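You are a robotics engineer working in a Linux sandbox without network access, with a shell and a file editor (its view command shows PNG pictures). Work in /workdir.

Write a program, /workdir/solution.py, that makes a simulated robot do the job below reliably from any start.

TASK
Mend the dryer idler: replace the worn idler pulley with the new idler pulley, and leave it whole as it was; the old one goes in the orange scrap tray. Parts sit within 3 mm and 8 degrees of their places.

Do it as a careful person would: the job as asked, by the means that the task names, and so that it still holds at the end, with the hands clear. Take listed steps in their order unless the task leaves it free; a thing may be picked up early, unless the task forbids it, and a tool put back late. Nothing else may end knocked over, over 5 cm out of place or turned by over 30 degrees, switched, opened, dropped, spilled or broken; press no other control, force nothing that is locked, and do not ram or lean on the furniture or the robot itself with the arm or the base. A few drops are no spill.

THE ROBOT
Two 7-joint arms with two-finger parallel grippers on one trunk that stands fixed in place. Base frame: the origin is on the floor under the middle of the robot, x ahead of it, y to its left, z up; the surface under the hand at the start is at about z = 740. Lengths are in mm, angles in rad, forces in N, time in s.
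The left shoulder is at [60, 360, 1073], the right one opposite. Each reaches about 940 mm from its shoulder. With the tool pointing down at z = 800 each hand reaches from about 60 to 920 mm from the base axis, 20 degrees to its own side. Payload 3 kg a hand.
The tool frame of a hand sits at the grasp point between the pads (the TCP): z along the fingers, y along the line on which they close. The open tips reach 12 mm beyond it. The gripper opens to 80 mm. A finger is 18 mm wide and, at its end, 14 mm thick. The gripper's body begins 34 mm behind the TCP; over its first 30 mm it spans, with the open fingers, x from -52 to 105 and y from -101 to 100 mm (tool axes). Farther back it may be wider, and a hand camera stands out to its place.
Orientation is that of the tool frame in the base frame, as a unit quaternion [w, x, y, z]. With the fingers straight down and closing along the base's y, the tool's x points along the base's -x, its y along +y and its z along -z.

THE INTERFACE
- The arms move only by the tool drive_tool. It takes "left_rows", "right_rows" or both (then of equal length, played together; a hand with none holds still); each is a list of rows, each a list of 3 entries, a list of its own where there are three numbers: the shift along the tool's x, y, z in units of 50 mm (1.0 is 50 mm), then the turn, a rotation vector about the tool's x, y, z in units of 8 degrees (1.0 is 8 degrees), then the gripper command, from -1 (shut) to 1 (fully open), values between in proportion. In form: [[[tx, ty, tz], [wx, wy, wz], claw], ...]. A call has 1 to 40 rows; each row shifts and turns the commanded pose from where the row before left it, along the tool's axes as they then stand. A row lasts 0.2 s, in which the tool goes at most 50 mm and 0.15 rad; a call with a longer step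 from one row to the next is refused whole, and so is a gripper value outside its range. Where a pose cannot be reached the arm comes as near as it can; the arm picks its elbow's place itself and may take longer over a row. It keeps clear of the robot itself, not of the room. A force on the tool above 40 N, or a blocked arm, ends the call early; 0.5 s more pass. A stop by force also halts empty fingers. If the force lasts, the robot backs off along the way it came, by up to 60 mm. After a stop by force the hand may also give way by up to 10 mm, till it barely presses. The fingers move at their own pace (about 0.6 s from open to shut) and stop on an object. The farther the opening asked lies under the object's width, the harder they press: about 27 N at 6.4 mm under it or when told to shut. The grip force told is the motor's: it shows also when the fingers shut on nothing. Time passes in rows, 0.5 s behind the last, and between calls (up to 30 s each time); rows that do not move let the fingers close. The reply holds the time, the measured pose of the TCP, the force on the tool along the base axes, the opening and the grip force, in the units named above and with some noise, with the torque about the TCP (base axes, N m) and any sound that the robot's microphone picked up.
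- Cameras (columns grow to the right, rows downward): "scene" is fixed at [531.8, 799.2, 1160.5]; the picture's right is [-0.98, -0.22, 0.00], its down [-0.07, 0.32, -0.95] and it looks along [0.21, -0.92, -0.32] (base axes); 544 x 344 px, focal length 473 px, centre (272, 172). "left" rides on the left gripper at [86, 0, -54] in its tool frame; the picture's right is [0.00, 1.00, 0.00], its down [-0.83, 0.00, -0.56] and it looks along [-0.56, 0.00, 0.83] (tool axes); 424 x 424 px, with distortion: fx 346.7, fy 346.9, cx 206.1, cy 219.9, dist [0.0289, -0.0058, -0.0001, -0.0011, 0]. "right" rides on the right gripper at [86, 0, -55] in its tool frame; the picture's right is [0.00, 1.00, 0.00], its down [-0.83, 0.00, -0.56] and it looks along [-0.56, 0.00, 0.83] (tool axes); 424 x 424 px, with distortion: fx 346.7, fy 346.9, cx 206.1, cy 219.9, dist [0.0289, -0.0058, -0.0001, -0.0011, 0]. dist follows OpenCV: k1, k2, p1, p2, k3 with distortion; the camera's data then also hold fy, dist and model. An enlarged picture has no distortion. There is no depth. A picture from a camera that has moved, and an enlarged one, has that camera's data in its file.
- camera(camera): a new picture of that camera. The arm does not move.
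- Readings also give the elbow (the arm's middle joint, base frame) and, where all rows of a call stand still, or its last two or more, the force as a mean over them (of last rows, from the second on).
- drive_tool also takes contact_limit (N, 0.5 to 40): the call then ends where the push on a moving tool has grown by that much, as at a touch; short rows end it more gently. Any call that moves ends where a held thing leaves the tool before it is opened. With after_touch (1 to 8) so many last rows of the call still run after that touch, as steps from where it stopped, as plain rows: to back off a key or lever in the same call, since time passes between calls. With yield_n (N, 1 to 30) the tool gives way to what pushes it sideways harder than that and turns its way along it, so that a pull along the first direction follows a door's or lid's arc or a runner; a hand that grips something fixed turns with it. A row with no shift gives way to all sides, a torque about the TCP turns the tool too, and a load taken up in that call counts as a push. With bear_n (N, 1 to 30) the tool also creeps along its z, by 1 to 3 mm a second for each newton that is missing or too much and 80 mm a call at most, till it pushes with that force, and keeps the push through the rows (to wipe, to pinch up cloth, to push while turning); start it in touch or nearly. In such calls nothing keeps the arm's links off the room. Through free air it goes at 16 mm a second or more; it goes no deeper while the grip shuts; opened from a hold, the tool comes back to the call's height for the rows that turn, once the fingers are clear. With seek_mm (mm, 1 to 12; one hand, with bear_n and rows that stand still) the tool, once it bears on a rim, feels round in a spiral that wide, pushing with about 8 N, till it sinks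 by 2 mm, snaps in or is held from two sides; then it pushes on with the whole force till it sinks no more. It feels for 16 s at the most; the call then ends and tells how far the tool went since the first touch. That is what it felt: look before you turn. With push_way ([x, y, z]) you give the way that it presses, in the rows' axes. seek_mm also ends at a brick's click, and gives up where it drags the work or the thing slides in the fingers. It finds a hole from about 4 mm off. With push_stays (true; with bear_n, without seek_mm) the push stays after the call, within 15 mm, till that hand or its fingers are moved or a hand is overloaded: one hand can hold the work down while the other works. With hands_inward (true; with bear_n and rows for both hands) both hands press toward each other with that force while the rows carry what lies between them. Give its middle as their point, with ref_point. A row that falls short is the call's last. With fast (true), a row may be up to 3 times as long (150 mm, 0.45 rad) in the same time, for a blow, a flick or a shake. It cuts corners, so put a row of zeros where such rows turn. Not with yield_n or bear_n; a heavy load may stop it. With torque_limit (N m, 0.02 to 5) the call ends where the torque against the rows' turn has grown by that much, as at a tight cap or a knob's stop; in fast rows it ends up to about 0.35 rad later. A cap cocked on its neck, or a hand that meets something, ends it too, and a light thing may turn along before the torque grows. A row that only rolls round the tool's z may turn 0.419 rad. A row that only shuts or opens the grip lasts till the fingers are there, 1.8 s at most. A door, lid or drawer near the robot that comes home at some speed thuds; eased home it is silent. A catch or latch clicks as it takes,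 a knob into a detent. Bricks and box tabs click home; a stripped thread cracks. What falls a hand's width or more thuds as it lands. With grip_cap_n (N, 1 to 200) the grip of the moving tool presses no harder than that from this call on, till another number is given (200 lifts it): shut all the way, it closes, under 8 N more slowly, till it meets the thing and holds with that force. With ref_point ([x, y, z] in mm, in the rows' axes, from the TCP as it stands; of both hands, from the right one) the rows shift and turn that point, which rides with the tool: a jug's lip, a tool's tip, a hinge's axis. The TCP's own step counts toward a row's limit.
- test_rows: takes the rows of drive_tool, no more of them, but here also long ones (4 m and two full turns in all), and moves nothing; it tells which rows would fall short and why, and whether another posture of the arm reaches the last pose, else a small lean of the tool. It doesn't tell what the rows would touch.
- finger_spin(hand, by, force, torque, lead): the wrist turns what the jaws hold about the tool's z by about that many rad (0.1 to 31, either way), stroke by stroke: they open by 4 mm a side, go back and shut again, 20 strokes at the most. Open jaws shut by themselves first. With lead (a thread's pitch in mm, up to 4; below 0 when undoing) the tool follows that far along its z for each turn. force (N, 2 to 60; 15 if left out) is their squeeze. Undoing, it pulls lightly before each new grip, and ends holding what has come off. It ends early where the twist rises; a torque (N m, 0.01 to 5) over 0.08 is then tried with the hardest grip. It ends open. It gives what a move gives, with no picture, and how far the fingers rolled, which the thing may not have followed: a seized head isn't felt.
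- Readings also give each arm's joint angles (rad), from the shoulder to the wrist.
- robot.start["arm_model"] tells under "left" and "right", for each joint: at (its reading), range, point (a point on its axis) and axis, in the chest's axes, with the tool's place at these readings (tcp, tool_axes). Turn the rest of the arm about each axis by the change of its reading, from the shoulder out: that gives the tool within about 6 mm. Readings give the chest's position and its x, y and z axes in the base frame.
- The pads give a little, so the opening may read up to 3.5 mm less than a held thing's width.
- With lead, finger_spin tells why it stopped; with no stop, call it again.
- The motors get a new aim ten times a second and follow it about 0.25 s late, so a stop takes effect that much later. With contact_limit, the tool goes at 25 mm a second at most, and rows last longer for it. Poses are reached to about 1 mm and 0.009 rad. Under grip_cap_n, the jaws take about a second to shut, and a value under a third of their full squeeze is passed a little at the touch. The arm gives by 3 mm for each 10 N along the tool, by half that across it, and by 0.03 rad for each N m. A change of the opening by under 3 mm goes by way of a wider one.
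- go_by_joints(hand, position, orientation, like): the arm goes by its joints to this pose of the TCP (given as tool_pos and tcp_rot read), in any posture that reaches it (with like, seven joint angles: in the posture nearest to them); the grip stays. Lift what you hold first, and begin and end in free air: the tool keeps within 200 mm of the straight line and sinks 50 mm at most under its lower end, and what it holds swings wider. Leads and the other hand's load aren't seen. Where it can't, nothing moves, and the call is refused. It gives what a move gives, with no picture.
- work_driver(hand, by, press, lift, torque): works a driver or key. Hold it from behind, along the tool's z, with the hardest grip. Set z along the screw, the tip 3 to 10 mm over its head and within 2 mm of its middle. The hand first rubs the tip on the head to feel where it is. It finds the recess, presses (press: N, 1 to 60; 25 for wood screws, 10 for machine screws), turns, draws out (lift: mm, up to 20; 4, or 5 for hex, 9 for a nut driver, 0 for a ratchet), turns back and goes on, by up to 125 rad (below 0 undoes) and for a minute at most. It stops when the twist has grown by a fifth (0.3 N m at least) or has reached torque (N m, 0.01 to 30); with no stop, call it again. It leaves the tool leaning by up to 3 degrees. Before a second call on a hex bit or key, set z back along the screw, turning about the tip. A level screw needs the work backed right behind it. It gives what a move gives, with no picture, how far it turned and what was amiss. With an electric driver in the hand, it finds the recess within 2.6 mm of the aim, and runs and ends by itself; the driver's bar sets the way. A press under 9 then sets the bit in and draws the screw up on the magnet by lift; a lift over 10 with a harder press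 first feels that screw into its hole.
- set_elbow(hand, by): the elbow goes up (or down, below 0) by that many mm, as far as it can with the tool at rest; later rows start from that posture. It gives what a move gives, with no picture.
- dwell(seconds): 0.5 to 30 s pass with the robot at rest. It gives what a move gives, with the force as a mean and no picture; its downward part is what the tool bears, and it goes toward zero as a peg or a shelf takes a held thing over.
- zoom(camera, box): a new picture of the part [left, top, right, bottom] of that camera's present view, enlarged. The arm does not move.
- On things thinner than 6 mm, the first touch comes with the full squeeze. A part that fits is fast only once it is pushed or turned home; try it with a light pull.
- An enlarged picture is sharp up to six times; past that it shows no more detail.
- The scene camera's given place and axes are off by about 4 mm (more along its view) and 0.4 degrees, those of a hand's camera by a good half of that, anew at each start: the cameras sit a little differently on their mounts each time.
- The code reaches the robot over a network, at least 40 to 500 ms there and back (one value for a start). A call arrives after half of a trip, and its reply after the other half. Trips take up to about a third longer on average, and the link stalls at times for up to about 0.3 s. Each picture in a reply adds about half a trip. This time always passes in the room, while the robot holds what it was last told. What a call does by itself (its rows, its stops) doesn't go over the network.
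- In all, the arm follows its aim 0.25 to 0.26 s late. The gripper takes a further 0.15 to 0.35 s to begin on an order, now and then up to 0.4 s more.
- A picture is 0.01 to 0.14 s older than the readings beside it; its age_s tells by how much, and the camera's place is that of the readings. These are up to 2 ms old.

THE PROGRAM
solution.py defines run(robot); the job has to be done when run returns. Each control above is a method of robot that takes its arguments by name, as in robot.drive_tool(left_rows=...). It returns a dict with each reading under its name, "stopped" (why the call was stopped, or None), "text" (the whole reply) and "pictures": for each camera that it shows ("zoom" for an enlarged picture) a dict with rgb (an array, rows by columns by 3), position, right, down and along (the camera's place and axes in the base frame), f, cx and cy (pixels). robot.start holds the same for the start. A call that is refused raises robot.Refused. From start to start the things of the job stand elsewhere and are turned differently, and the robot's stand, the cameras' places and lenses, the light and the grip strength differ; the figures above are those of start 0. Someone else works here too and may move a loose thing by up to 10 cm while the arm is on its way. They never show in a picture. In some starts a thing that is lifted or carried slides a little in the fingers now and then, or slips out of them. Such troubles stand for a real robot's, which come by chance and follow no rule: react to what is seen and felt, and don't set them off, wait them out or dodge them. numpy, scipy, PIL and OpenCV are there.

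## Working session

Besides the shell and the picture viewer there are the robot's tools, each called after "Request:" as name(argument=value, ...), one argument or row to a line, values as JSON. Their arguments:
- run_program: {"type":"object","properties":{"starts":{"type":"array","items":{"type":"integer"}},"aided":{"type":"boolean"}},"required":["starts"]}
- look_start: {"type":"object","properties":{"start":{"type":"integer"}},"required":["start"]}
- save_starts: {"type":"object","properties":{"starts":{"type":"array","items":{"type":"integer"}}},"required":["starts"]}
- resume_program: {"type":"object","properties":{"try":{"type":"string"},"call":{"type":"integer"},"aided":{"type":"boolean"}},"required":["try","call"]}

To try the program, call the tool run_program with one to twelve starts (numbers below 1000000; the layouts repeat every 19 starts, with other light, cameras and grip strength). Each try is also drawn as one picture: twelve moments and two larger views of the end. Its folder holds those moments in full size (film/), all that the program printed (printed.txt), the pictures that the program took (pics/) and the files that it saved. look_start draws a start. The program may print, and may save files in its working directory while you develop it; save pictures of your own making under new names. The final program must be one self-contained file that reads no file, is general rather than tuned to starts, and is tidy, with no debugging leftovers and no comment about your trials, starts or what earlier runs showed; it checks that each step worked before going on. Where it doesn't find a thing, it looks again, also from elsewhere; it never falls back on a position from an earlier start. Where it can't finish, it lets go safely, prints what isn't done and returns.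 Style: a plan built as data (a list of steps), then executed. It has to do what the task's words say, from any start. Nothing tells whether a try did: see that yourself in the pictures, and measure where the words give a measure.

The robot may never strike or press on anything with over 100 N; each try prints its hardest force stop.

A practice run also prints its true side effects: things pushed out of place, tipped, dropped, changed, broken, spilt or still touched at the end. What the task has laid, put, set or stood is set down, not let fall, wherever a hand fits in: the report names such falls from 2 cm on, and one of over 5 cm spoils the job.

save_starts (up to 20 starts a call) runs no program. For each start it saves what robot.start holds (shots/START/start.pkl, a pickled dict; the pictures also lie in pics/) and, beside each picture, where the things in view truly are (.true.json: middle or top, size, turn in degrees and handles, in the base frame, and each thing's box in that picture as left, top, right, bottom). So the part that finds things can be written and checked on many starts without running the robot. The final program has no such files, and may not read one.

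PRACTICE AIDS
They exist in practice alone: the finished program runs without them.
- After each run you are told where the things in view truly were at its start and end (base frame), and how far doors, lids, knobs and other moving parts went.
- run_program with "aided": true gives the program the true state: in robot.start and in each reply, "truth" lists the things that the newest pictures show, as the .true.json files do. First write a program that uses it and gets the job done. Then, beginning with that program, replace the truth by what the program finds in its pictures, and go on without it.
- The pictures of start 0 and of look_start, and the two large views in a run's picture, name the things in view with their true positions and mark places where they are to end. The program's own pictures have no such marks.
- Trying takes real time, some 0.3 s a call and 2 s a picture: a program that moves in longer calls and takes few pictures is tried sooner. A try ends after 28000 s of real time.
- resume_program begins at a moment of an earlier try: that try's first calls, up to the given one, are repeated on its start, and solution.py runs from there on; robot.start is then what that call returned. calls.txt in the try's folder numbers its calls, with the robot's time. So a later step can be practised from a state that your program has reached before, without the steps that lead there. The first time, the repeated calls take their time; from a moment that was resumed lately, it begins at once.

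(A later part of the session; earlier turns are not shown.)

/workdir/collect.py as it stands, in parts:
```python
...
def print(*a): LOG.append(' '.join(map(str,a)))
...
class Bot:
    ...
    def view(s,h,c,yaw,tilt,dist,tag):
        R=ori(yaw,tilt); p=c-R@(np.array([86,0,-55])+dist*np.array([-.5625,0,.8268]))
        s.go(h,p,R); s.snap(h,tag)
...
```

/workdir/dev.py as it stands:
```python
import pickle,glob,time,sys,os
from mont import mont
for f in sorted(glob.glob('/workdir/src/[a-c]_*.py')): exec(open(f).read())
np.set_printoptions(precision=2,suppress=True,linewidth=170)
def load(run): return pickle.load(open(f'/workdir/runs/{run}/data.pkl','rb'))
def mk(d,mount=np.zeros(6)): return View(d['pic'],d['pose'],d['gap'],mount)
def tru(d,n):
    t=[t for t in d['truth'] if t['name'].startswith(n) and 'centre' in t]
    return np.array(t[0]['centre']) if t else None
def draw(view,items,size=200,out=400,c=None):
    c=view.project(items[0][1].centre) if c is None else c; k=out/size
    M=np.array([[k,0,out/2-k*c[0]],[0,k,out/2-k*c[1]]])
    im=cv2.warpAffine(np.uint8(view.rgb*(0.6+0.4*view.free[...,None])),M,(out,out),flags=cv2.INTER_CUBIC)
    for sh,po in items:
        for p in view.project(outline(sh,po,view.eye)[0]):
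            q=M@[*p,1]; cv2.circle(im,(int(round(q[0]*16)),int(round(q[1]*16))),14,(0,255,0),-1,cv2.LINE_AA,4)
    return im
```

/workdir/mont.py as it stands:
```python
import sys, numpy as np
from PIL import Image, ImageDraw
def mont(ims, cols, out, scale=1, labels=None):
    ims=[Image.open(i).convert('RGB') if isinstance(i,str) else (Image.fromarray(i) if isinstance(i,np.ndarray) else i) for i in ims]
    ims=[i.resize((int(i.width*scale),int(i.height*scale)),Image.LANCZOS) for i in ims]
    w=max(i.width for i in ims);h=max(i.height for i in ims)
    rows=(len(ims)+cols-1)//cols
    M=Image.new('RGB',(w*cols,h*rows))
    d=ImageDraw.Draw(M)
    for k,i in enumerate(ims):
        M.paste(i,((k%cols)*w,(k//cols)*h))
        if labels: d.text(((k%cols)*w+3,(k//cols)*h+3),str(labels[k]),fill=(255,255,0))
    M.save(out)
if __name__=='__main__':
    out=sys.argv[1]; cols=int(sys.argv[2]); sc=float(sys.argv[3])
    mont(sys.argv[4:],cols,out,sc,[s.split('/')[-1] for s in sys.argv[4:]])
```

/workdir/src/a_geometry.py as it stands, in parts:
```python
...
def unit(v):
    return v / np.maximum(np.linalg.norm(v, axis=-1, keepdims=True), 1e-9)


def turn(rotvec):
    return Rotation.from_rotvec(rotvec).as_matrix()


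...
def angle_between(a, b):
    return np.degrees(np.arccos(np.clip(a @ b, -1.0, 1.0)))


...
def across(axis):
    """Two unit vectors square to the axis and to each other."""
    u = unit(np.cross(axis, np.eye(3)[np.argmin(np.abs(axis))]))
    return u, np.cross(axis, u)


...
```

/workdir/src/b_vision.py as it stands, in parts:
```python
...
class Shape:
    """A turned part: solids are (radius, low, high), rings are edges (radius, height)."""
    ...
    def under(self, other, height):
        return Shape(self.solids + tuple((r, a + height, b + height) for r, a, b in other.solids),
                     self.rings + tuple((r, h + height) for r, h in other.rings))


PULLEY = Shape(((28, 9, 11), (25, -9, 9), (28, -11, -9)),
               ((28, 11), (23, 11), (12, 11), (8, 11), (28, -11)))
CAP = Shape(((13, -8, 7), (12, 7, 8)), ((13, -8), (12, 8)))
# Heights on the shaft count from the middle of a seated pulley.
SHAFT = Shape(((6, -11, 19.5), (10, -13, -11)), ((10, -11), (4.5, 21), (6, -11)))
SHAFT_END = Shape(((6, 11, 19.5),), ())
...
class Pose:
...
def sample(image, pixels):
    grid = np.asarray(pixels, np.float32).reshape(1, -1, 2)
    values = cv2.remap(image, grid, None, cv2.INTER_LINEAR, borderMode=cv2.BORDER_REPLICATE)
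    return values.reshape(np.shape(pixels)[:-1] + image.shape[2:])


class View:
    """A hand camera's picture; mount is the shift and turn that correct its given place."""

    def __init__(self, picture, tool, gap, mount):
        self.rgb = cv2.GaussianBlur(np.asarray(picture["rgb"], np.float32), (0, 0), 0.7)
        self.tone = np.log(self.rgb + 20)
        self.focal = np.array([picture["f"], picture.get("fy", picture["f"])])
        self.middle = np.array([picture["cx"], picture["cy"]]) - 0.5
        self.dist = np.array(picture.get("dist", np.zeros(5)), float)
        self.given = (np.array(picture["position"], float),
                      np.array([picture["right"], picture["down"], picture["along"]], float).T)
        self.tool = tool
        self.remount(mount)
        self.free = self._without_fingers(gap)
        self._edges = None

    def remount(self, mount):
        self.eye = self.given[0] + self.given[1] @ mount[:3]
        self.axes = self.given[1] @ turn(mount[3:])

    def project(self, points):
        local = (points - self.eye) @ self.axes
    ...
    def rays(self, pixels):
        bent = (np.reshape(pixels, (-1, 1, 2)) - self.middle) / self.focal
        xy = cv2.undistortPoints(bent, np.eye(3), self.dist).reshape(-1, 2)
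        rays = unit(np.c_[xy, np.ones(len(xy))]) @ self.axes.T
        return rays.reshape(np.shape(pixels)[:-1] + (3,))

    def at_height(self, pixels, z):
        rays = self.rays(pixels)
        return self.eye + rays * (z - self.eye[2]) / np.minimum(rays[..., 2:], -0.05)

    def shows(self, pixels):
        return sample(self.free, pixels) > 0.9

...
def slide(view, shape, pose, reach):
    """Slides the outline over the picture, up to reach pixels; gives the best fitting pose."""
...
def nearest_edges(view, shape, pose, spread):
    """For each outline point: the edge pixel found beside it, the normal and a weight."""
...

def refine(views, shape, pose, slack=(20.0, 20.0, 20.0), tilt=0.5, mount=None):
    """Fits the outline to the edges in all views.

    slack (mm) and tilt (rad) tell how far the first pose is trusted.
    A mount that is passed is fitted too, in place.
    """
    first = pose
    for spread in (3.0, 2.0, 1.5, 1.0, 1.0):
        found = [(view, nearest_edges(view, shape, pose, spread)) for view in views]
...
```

```bash
cd /workdir; python3 - <<'E'
s=open('src/b_vision.py').read()
s=s.replace("((28, 11), (23, 11), (12, 11), (8, 11), (28, -11)))","((28, 11), (22.85, 11), (12.1, 11), (7.8, 11), (27.9, -11.2)))")
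s=s.replace("CAP = Shape(((13, -8, 7), (12, 7, 8)), ((13, -8), (12, 8)))","CAP = Shape(((13, -8, 6.8), (11.75, 6.8, 7.8)), ((13, -8), (11.75, 7.8), (7, -8)))")
s=s.replace("((10, -11), (4.5, 21), (6, -11))","((10.2, -11), (4.7, 21.4), (6, -11))")
a=s.index("def refine(")
s=s[:a]+'''def refine(view, shape, pose, slack=(20.0, 20.0, 20.0), tilt=0.5):
    """Fits the outline to the edges; slack (mm) and tilt (rad) tell how far pose is trusted."""
    first = pose
    for spread in (3.0, 2.0, 1.5, 1.0, 1.0):
        edges = nearest_edges(view, shape, pose, spread)
        if edges is None:
            return replace(first, match=0.0)
        points, pixels, normals, clear, _ = edges
        ways = np.array(across(pose.axis))

        def misfit(x):
            tip = turn(x[3:] @ ways)
            moved = (points - pose.centre) @ tip.T + pose.centre + x[:3]
            error = np.sum((view.project(moved) - pixels) * normals, 1)
            return np.r_[error * clear / np.sqrt(1 + np.abs(2 * error / spread) ** 1.6),
                         (pose.centre + x[:3] - first.centre) / slack,
                         (tip @ pose.axis - first.axis) / tilt]

        x = least_squares(misfit, np.zeros(5), x_scale=[1, 1, 1, 0.02, 0.02], max_nfev=6).x
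        pose = Pose(pose.centre + x[:3], turn(x[3:] @ ways) @ pose.axis)
    edges = nearest_edges(view, shape, pose, 1.0)
    return replace(pose, match=float(edges[4]) if edges else 0.0)
'''
s=s.replace('''    """A hand camera's picture; mount is the shift and turn that correct its given place."""

    def __init__(self, picture, tool, gap, mount):''','''    """A hand camera's picture; mount is the shift, in its own axes, that corrects its place."""

    def __init__(self, picture, tool, gap, mount):''')
s=s.replace('''        self.given = (np.array(picture["position"], float),
                      np.array([picture["right"], picture["down"], picture["along"]], float).T)
        self.tool = tool
        self.remount(mount)
''','''        self.axes = np.array([picture["right"], picture["down"], picture["along"]], float).T
        self.eye = np.array(picture["position"], float) + self.axes @ mount
        self.tool = tool
''')
s=s.replace('''    def remount(self, mount):
        self.eye = self.given[0] + self.given[1] @ mount[:3]
        self.axes = self.given[1] @ turn(mount[3:])

''','')
open('src/b_vision.py','w').write(s)
s=open('dev.py').read()
s=s.replace("def mk(d,mount=np.zeros(6)): return View(d['pic'],d['pose'],d['gap'],mount)","""MO=pickle.load(open('/workdir/mounts.pkl','rb'))
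def mk(d,run=None):
    m=MO[run,d['hand']] if run else np.zeros(6)
    return View(d['pic'],d['pose'],d['gap'],m[:3]+np.cross(m[3:],[0,0,150]))
RUNS=[r.split('/')[-1] for r in sorted(glob.glob('/workdir/runs/00[56]_*'))]""")
open('dev.py','w').write(s)
E
cat > t4.py <<'E'
from dev import *
a=np.linspace(0,6.28,40); ring=np.c_[np.cos(a),np.sin(a),0*a]
S={}
for run in RUNS:
    for d in load(run):
        n={'survey':['new','worn','red'],'new':['new'],'new_held':['new'],'new_on':['new'],'worn':['worn'],'worn_held':['worn'],'tray_full':['worn'],'idler':['worn','red'],'cap_loose':['red'],'cap_held':['red'],'done':['new','red'],'tray':['orange']}.get(d['tag'],[])
        if not n: continue
        v=mk(d,run)
        for k in n:
            c=tru(d,k); t=[t for t in d['truth'] if t['name'].startswith(k) and 'centre' in t]
            if c is None or t[0]['tilt']>3: continue
            P=c+ring*25.5+[0,0,11] if k in('new','worn') else c+ring*7+[0,0,8] if k=='red' else c+ring*40+[0,0,-11]
            px=v.project(P); ok=v.shows(px)
            if ok.mean()<.7: continue
            col=np.median(sample(v.rgb,px[ok]),0); r,g,b=col
            S.setdefault((k,d['tag']),[]).append([(r-b)/r,(r-g)/r,(g-b)/max(r-b,1),b,b/np.median(v.rgb[...,2]),g/np.median(v.rgb[...,1])])
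for k,v in sorted(S.items()): print(k,len(v),np.min(v,0),np.max(v,0))
E
python3 t4.py
```

```text
('new', 'done') 6 [  0.1    0.02   0.52 119.19   1.43   1.63] [  0.22   0.1    0.75 193.94   1.66   1.93]
('new', 'new') 20 [  0.06   0.     0.49 130.06   1.06   1.26] [  0.26   0.13   0.96 206.34   1.69   1.94]
('new', 'new_held') 8 [  0.06  -0.     0.56 106.66   1.14   1.34] [  0.2    0.08   1.01 182.5    1.56   1.76]
('new', 'new_on') 9 [  0.07   0.01   0.46 127.83   1.47   1.69] [  0.27   0.15   0.92 210.44   1.83   2.1 ]
('new', 'survey') 10 [  0.03  -0.     0.47 167.25   1.41   1.59] [  0.22   0.12   1.13 230.66   1.83   1.99]
('orange', 'tray') 12 [ 0.74  0.5   0.32 22.17  0.24  0.66] [ 0.85  0.57  0.36 41.98  0.4   0.75]
('red', 'cap_held') 40 [ 0.18  0.16  0.03 42.78  0.36  0.46] [  0.76   0.72   0.24 124.93   1.13   1.32]
('red', 'cap_loose') 22 [ 0.62  0.58  0.04 29.88  0.32  0.42] [ 0.8   0.75  0.08 67.5   0.67  0.76]
('red', 'done') 6 [ 0.63  0.59  0.04 32.42  0.39  0.49] [ 0.76  0.7   0.08 60.31  0.66  0.74]
('red', 'idler') 48 [ 0.53  0.48  0.04 27.31  0.33  0.41] [ 0.82  0.76  0.1  70.73  0.87  0.99]
('red', 'survey') 12 [ 0.68  0.64  0.04 35.87  0.34  0.41] [ 0.79  0.74  0.08 66.45  0.51  0.59]
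('worn', 'idler') 48 [ 0.4   0.21  0.33 30.11  0.38  0.56] [ 0.63  0.38  0.52 62.84  0.72  0.94]
('worn', 'survey') 12 [ 0.4   0.2   0.4  41.09  0.4   0.58] [ 0.56  0.34  0.52 69.65  0.54  0.73]
('worn', 'tray_full') 12 [ 0.44  0.22  0.31 34.82  0.37  0.55] [ 0.58  0.34  0.51 72.97  0.61  0.85]
('worn', 'worn') 44 [ 0.   -0.08  0.4  39.57  0.38  0.51] [  0.55   0.3    9.29 171.13   1.56   1.62]
('worn', 'worn_held') 6 [ 0.08  0.02  0.31 38.89  0.52  0.67] [  0.43   0.23   0.73 169.31   2.06   2.12]
```

```bash
cd /workdir; cat > src/c_finders.py <<'E'


# ---------------------------------------------------------------- finding things

GOOD_MATCH = 0.6
PLATE_CORNERS = np.array([[-50, -50, 0], [120, -50, 0], [120, 50, 0], [-50, 50, 0]], float)
PLATE_TOP = -20.0
BOARD_TOP = -32.0
TRAY_RIM = 30.0
TRAY_FLOOR = 4.0


def tints(rgb):
    """How strongly red outweighs green, and the hue from red (0) to yellow (1)."""
    r, g, b = np.moveaxis(rgb, -1, 0)
    return (r - g) / (r + 10), (g - b) / np.maximum(r - b, 1)


def reddish(rgb, least=0.4):
    strength, hue = tints(rgb)
    return (strength > least) & (hue < 0.2)


def orange(rgb):
    strength, hue = tints(rgb)
    return (strength > 0.33) & (hue > 0.2) & (hue < 0.5) & (rgb[..., 2] < 0.4 * rgb[..., 0])


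def blobs(mask, least):
    """The convex outlines of the mask's patches, the largest first."""
    mask = cv2.morphologyEx(np.uint8(mask), cv2.MORPH_OPEN, np.ones((3, 3)))
    contours = cv2.findContours(mask, cv2.RETR_EXTERNAL, cv2.CHAIN_APPROX_SIMPLE)[0]
    contours = sorted(contours, key=cv2.contourArea, reverse=True)
    return [cv2.convexHull(c)[:, 0].astype(float) for c in contours if cv2.contourArea(c) > least]


def circle(pose, radius, height, count=24):
    a = np.linspace(0, 2 * np.pi, count, endpoint=False)
    rim = np.c_[np.cos(a), np.sin(a)] @ np.array(across(pose.axis))
    return pose.centre + radius * rim + height * pose.axis


def colour_at(view, points):
    return np.median(sample(view.rgb, view.project(points)), 0)


def leaning(degrees, count, axis=UP):
    u, v = across(axis)
    return [turn(np.radians(degrees) * (u * np.cos(a) + v * np.sin(a))) @ axis
            for a in np.linspace(0, 2 * np.pi, count, endpoint=False)]


def slid(view, shape, guess, reach):
    pixel, score = slide(view, shape, guess, reach)
    distance = np.linalg.norm(guess.centre - view.eye)
    return Pose(view.eye + distance * view.rays(pixel), guess.axis, score)


def best_first(poses):
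    return sorted(poses, key=lambda pose: -pose.match)


def fits(view, shape, centre, axes, reach, depths=(0.95, 1.0, 1.05), keep=4, **trust):
    """Poses of the shape that explain the edges near centre, the best first."""
    guesses = [Pose(view.eye + depth * (centre - view.eye), axis)
               for axis in axes for depth in depths]
    rough = best_first(slid(view, shape, guess, reach) for guess in guesses)
    return best_first(refine(view, shape, pose, **trust) for pose in rough[:keep])


def likely_spots(view, shape, z, axes, count):
    """Where in the whole picture the shape could be, with its middle at about height z."""
    height, width = view.free.shape
    spots = []
    for pixel in np.mgrid[30:width:52, 30:height:52].reshape(2, -1).T:
        centre = view.at_height(pixel.astype(float), z)
        if np.linalg.norm(centre - view.eye) < 560:
            spots.append(best_first(slid(view, shape, Pose(centre, axis), 27) for axis in axes)[0])
    apart = []
    for spot in best_first(spots):
        if all(np.linalg.norm(spot.centre - other.centre) > 25 for other in apart):
            apart.append(spot)
    return [spot.centre for spot in apart[:count]]


def red_spots(view):
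    """Each red patch taken as the cap: where it would be, going by its size."""
    spots = []
    for hull in blobs(reddish(view.rgb), 120)[:6]:
        moments = cv2.moments(np.float32(hull))
        ray = view.rays(np.array([moments["m10"], moments["m01"]]) / moments["m00"])
        slant = (ray @ view.axes[:, 2]) ** 1.5
        spots.append(view.eye + ray * view.focal[0] * np.sqrt(620 / moments["m00"]) / slant)
    return spots


def facing(view, pose):
    return replace(pose, axis=pose.axis * np.sign(pose.axis @ (view.eye - pose.centre)))


def looks_worn(view, pose):
    """The worn pulley is brown, and the belt has left its drum black."""
    pose = facing(view, pose)
    face = colour_at(view, circle(pose, 25.5, 11))
    sight = unit(view.eye - pose.centre)
    drum = circle(pose, 25, 0, 48)
    drum = drum[np.argsort(-drum @ sight)[:7]]
    black = sight @ pose.axis < 0.9 and colour_at(view, drum).max() < 0.3 * face.max()
    return bool(face[2] < 0.64 * face[0] or black)


def find_capped_pulley(view):
    """The worn pulley on its shaft, with the cap on top."""
    shape = PULLEY.under(CAP, CAP_SEAT)
    for spot in red_spots(view):
        pose = fits(view, shape, spot - CAP_SEAT * UP, [UP], 10,
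                    np.arange(0.85, 1.16, 0.05), keep=2, tilt=0.001)[0]
        if pose.match > 0.5 and looks_worn(view, pose):
            return pose
    return None


def find_pulley(view, worn, z, near=None):
    """A loose pulley whose middle is at about height z: at near, else anywhere in the picture."""
    flat = [UP] + leaning(14, 6) + leaning(28, 10)
    steep = leaning(50, 12) + leaning(72, 16) + leaning(90, 16)
    for axes, rough, height in ((flat, [UP] + leaning(24, 6), z),
                                (steep, leaning(55, 8) + leaning(90, 16)[:8], z + 15)):
        axes = [facing(view, Pose(view.at_height(view.middle, z), a)).axis for a in axes]
        spots = [near] if near is not None else likely_spots(view, PULLEY, height, rough, 5)
        found = [fits(view, PULLEY, spot, axes, 30 if spot is near else 10)[0] for spot in spots]
        for pose in best_first(found):
            lowest = pose.centre[2] - half_height(PULLEY, pose.axis)
            if (pose.match > GOOD_MATCH and -40 < lowest - z < 30
                    and looks_worn(view, pose) == worn):
                return replace(pose, axis=pose.axis * np.sign(pose.axis[2] + 1e-6))
    return None


def half_height(shape, axis):
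    radius, _, top = np.max(shape.solids, 0)
    return top * abs(axis[2]) + radius * np.hypot(axis[0], axis[1])


def red_overlap(view, pose):
    """How well the cap's silhouette and the red patch under it agree (0 to 1)."""
    rims = view.project(np.vstack([circle(pose, 13, -8), circle(pose, 12.5, 7.5)]))
    inside = np.zeros(view.free.shape, np.uint8)
    cv2.fillConvexPoly(inside, cv2.convexHull(np.int32(np.round(rims))), 1)
    around = cv2.dilate(inside, np.ones((15, 15))) * view.free > 0
    inside = inside * view.free > 0
    agreed = np.sum(inside & reddish(view.rgb, 0.15))
    return agreed / max(np.sum(inside | around & reddish(view.rgb)), 1)


def find_cap(view, z):
    """The loose cap at about height z; its axis points from its open end to its closed one."""
    flat = [UP] + leaning(20, 6)
    steep = leaning(45, 8) + leaning(68, 12) + leaning(90, 24)[:12]
    for spot in red_spots(view):
        if abs(spot[2] - z) > 45:
            continue
        found = []
        for axes in (flat, steep):
            axes = [facing(view, Pose(spot, axis)).axis for axis in axes]
            found += fits(view, CAP, spot, axes + [-a for a in axes], 6, keep=5)
        scored = [replace(pose, match=pose.match * red_overlap(view, pose) ** 4) for pose in found]
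        pose = facing(view, best_first(scored)[0])
        if pose.match > 0.4 and abs(pose.centre[2] - z) < 35:
            sight = unit(view.eye - pose.centre)
            hollow = (colour_at(view, circle(pose, 3.5, 8)).sum()
                      < 0.65 * colour_at(view, circle(pose, 10.3, 8)).sum())
            if sight @ pose.axis > 0.2:
                return replace(pose, axis=-pose.axis if hollow else pose.axis)
    return None


def find_held(view, shape, expected):
    """The part between the fingers, which may have slid or turned there."""
    closing = view.tool[1][:, 1]
    axes = [turn(closing * np.radians(a)) @ expected.axis for a in range(-30, 31, 10)]
    pose = fits(view, shape, expected.centre, axes, 36, (0.9, 0.95, 1.0, 1.05, 1.1), keep=5)[0]
    off_middle = abs((pose.centre - view.tool[0]) @ closing)
    return pose if pose.match > 0.5 and off_middle < 4 else None


def find_shaft(view, shape, seat, reach):
    """The shaft with what is on it, within reach pixels of where it was."""
    pose = fits(view, shape, seat, [UP], reach, (0.97, 1.0, 1.03), keep=3,
                slack=(20.0, 20.0, 3.0), tilt=0.001)[0]
    return pose if pose.match > GOOD_MATCH else None


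def plate_corners(seat, heading):
    return seat + PLATE_TOP * UP + PLATE_CORNERS @ turn(UP * np.radians(heading)).T


def find_plate_heading(view, seat):
    """The way from the shaft along the base plate of the idler."""
    def score(heading):
        corners = plate_corners(seat, heading)
        sides = np.roll(corners, -1, 0) - corners
        points = (corners + np.linspace(0.05, 0.95, 25)[:, None, None] * sides).reshape(-1, 3)
        pixels, normals = view.normals(points, np.tile(unit(sides), (25, 1)))
        way = np.round(np.arctan2(normals[:, 1], normals[:, 0]) / np.pi * EDGE_WAYS).astype(int)
        x, y = np.round(pixels).astype(int).T
        shown = view.shows(pixels)
        return view.edges()[way[shown] % EDGE_WAYS, y[shown], x[shown]].sum()

    return float(max(range(-180, 180), key=score))


def find_tray(view, board):
    """The corners of the tray's foot, if the whole tray is in the picture."""
    for hull in blobs(orange(view.rgb), 2500)[:3]:
        middle = hull.mean(0)
        if not view.shows(hull + 3 * unit(hull - middle)).all():
            continue
        rim, foot = (np.float32(view.at_height(hull, board + h)[:, :2]) for h in (TRAY_RIM, 2))
        area, shared = cv2.intersectConvexConvex(cv2.convexHull(rim), cv2.convexHull(foot))
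        if area > 0:
            box = cv2.minAreaRect(shared)
            if 100 < min(box[1]) and max(box[1]) < 142 and area > 0.88 * np.prod(box[1]):
                return np.c_[cv2.boxPoints(box), np.full(4, board)]
    return None


def is_bare(view, spot, radius):
    """Whether the picture shows nothing but plain surface round the spot."""
    points = np.vstack([circle(Pose(spot), r, 0, 48) for r in np.arange(0, radius, 1.5)])
    pixels = view.project(points)
    tones = sample(view.tone, pixels)
    plane = np.c_[points[:, :2] - spot[:2], np.ones(len(points))]
    rest = tones - plane @ np.linalg.lstsq(plane, tones, rcond=None)[0]
    return bool(view.shows(pixels).all() and np.percentile(np.abs(rest).max(1), 99) < 0.16)
E
cat > t5.py <<'E'
from dev import *
import collections
S=collections.defaultdict(list); bad=[]
def rec(k,run,p,T,t0,v=None,sh=None):
    if p is None: print('MISS',k,run); bad.append(np.uint8(v.rgb)); return
    e=p.centre-T; S[k].append([*e,angle_between(p.axis,UP),p.match,time.time()-t0])
    if np.linalg.norm(e)>3: print('OFF',k,run,e,p.axis,p.match); bad.append(draw(v,[(sh,p)]))
for run in RUNS:
    for d in load(run):
        v=mk(d,run); tag=d['tag']; t0=time.time()
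        if tag in('survey','idler'): rec(tag+' stack',run,find_capped_pulley(v),tru(d,'worn'),t0,v,PULLEY)
        if tag=='survey':
            t0=time.time(); rec('survey new',run,find_pulley(v,False,763),tru(d,'new'),t0,v,PULLEY)
            T=tru(d,'worn'); S['plate'].append([find_plate_heading(v,T)])
            print(run,''.join(str(int(is_bare(v,T+[x,y,-32],32))) for x,y in ((-95,-60),(-95,0),(-95,60),(-40,-100),(30,-100),(-130,0),(0,60),(-75,0))),tru(d,'new')-T)
        if tag=='new': rec('new',run,find_pulley(v,False,763,tru(d,'new')+[5,-5,3]),tru(d,'new'),t0,v,PULLEY)
        if tag=='tray_full': rec('worn in tray',run,find_pulley(v,True,763,tru(d,'worn')+[5,-5,3]),tru(d,'worn'),t0,v,PULLEY)
        if tag=='cap_loose': rec('cap',run,find_cap(v,760),tru(d,'red'),t0,v,CAP)
        if tag in('tray','tray_full'):
            c=find_tray(v,752); rec(tag,run,None if c is None else Pose(c.mean(0)),tru(d,'orange')-[0,0,15],t0,v,CAP)
        if tag=='shaft': rec(tag,run,find_shaft(v,SHAFT,tru(d,'idler arm')+[3,-38,7],30),tru(d,'idler arm')+[0,-35,6],t0,v,SHAFT)
        if tag=='new_on' and abs(tru(d,'new')[2]-784)<2: rec(tag,run,find_shaft(v,PULLEY.under(SHAFT_END,0),tru(d,'new')+[3,-3,1],30),tru(d,'new'),t0,v,PULLEY)
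        if tag.endswith('held') and d['gap']>10:
            sh=CAP if tag[0]=='c' else PULLEY; n={'c':'red','w':'worn','n':'new'}[tag[0]]
            rec(tag,run,find_held(v,sh,Pose(d['pose'][0]-8*UP)),tru(d,n),t0,v,sh)
for k,v in S.items(): print(k,len(v),'mean',np.mean(v,0),'sd',np.std(v,0)[:4],'minmatch',np.min(v,0)[-2:-1],'maxtilt',np.max(v,0)[3:4])
if bad: mont(bad[:12],4,'v/a.png')
E
time python3 t5.py
```

```text
005_start1 11111000 [   8. -166.  -21.]
OFF cap 005_start1 [ 2.61 -0.49 -4.35] [0.07 0.01 1.  ] 0.8804578131962195
OFF shaft 005_start1 [-3.97 -0.4   5.16] [ 0. -0.  1.] 0.7988419532775879
OFF cap 005_start1 [ 2.65 -0.47 -4.28] [ 0.01 -0.03  1.  ] 0.8128777818406937
OFF survey new 005_start11 [340.02 -96.16   3.14] [ 0.54 -0.    0.84] 0.9476420283317566
005_start11 11111000 [ -98. -139.  -21.]
OFF cap 005_start11 [ 2.5   0.52 -3.91] [0.06 0.   1.  ] 0.8704817319361927
OFF shaft 005_start11 [-3.82  0.63  4.68] [-0. -0.  1.] 0.8011103868484497
OFF cap 005_start11 [ 2.97  0.4  -4.54] [ 0.05 -0.    1.  ] 0.8619733705141086
OFF survey new 005_start2 [339.05 -63.71   9.73] [ 0.54 -0.    0.84] 0.9271216988563538
005_start2 11111000 [-104. -168.  -21.]
OFF cap 005_start2 [ 3.7  -0.13 -5.04] [ 0.08 -0.    1.  ] 0.8872310738811224
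OFF shaft 005_start2 [-4.25  0.7   5.42] [ 0. -0.  1.] 0.8066825866699219
OFF cap 005_start2 [-0.74  0.41  4.04] [-0.13  0.19  0.97] 0.6731219949570432
005_start7 11111000 [ -14. -220.  -22.]
OFF cap 005_start7 [ 3.03  0.73 -4.71] [0.06 0.   1.  ] 0.9221359806127868
OFF shaft 005_start7 [-3.07  1.22  3.99] [0. 0. 1.] 0.7169196605682373
OFF cap 005_start7 [ 2.67  0.53 -5.19] [0.06 0.   1.  ] 0.9134878918595853
OFF survey new 006_start22 [ 337.82 -139.95   11.45] [ 0.55 -0.    0.84] 0.9310447573661804
006_start22 01111000 [-108.  -81.  -21.]
OFF shaft 006_start22 [-3.89 -0.19  4.97] [ 0. -0.  1.] 0.8525972962379456
OFF survey new 006_start23 [ 3.3  -1.72 -4.08] [-0.03  0.01  1.  ] 0.9416182041168213
006_start23 11111000 [  49. -183.  -21.]
OFF shaft 006_start23 [-2.52 -0.02  3.58] [ 0. -0.  1.] 0.8635131120681763
OFF survey new 006_start24 [ 318.95 -151.28   18.53] [0.55 0.   0.84] 0.9149555563926697
006_start24 00111000 [-101.  -11.  -21.]
OFF shaft 006_start24 [-3.44 -0.1   3.49] [ 0. -0.  1.] 0.8087419271469116
OFF survey new 006_start25 [280.44 -96.06   4.93] [0.55 0.01 0.84] 0.9526407718658447
006_start25 11101000 [ -43. -135.  -21.]
OFF tray 006_start25 [-4.72 -1.15  0.  ] [0. 0. 1.] 0.0
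OFF worn_held 006_start25 [-4.81  1.89 -0.16] [0. 0. 1.] 0.9344924092292786
OFF worn in tray 006_start25 [-5.12 -2.54  0.28] [-0.01  0.    1.  ] 0.9611384868621826
OFF tray_full 006_start25 [-4.54 -1.53  0.  ] [0. 0. 1.] 0.0
OFF shaft 006_start25 [-2.48  1.08  2.87] [ 0. -0.  1.] 0.9051591753959656
OFF survey new 006_start27 [ 252.09 -119.66   -0.68] [ 0.54 -0.    0.84] 0.952107310295105
006_start27 11100000 [  -9. -108.  -21.]
OFF tray 006_start27 [ 3.64 -0.11  0.  ] [0. 0. 1.] 0.0
OFF worn_held 006_start27 [-0.56  0.41  5.73] [-0. -0.  1.] 0.9235531687736511
OFF worn in tray 006_start27 [-0.99  0.03  5.99] [-0.  0.  1.] 0.9572370052337646
OFF tray_full 006_start27 [3.91 0.3  0.  ] [0. 0. 1.] 0.0
OFF shaft 006_start27 [-4.19 -0.51  5.29] [ 0. -0.  1.] 0.638136625289917
OFF cap 006_start27 [ 3.61 -0.02 -5.37] [ 0.03 -0.02  1.  ] 0.7546254668583383
OFF survey new 006_start28 [205.86 -83.16   3.39] [ 0.54 -0.    0.84] 0.9478528499603271
006_start28 11110000 [  33. -137.  -21.]
OFF cap_held 006_start28 [18.9   1.78 -3.14] [0.45 0.03 0.89] 0.8354701399803162
OFF cap 006_start28 [ 2.81  0.34 -3.48] [ 0.03 -0.02  1.  ] 0.841082786312462
OFF shaft 006_start28 [-2.9   0.02  3.28] [ 0. -0.  1.] 0.8082877993583679
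OFF new 006_start28 [3.82 2.26 0.28] [0. 0. 1.] 0.9367882013320923
OFF survey new 006_start33 [210.53 -25.51   9.57] [0.54 0.01 0.84] 0.9580017924308777
006_start33 11111000 [  22. -194.  -21.]
OFF shaft 006_start33 [-3.8  -0.08  4.93] [ 0. -0.  1.] 0.846920371055603
OFF cap 006_start33 [ 2.45 -0.54 -4.41] [ 0.05 -0.    1.  ] 0.8430160478675804
OFF survey new 006_start35 [210.25  58.41   4.62] [ 0.54 -0.    0.84] 0.9210742115974426
006_start35 11111000 [  34. -221.  -23.]
OFF cap 006_start35 [ 3.62 -0.12 -5.23] [ 0.07 -0.    1.  ] 0.847910868821218
OFF shaft 006_start35 [-3.74  0.31  5.17] [ 0. -0.  1.] 0.828705370426178
MISS new 006_start35
survey stack 12 mean [ 0.08  0.55 -0.33  0.    0.81  0.18] sd [0.5  0.35 0.58 0.  ] minmatch [0.77] maxtilt [0.]
survey new 12 mean [208.01 -59.78   5.04  26.91   0.93   1.5 ] sd [129.21  62.87   6.05  11.64] minmatch [0.83] maxtilt [33.19]
plate 12 mean [89.67] sd [0.47] minmatch [] maxtilt []
idler stack 48 mean [ 0.03  0.2  -0.02  0.    0.84  0.18] sd [0.32 0.34 0.39 0.  ] minmatch [0.77] maxtilt [0.01]
cap_held 38 mean [ 1.66 -0.02 -0.48  2.21  0.91  0.24] sd [2.89 0.55 0.75 4.09] minmatch [0.66] maxtilt [26.92]
cap 22 mean [ 1.7  -0.02 -2.15  4.2   0.83  0.51] sd [1.38 0.41 2.63 4.27] minmatch [0.67] maxtilt [15.72]
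tray 12 mean [0.27 0.45 0.   0.   0.   0.  ] sd [1.82 0.69 0.   0.  ] minmatch [0.] maxtilt [0.]
worn_held 12 mean [-0.09  0.11  0.4   0.37  0.89  0.3 ] sd [1.53 0.69 1.65 0.16] minmatch [0.76] maxtilt [0.6]
worn in tray 12 mean [-0.75 -0.08  0.85  0.58  0.93  0.3 ] sd [1.35 0.91 1.57 0.34] minmatch [0.87] maxtilt [1.38]
tray_full 12 mean [0.4  0.51 0.   0.   0.   0.3 ] sd [1.79 0.75 0.   0.  ] minmatch [0.] maxtilt [0.]
shaft 12 mean [-3.51  0.22  4.4   0.    0.81  0.18] sd [0.59 0.54 0.86 0.  ] minmatch [0.64] maxtilt [0.]
new 23 mean [0.19 0.2  0.05 3.74 0.92 0.31] sd [0.83 0.61 0.31 8.06] minmatch [0.86] maxtilt [24.92]
new_held 21 mean [-0.2  -0.1   0.17  3.67  0.85  0.3 ] sd [0.32 0.44 0.33 8.27] minmatch [0.77] maxtilt [24.35]
new_on 9 mean [-0.34 -0.11  0.52  0.    0.96  0.2 ] sd [0.43 0.38 0.27 0.  ] minmatch [0.93] maxtilt [0.01]
real	1m17.109s
user	1m14.894s
sys	0m1.713s
```

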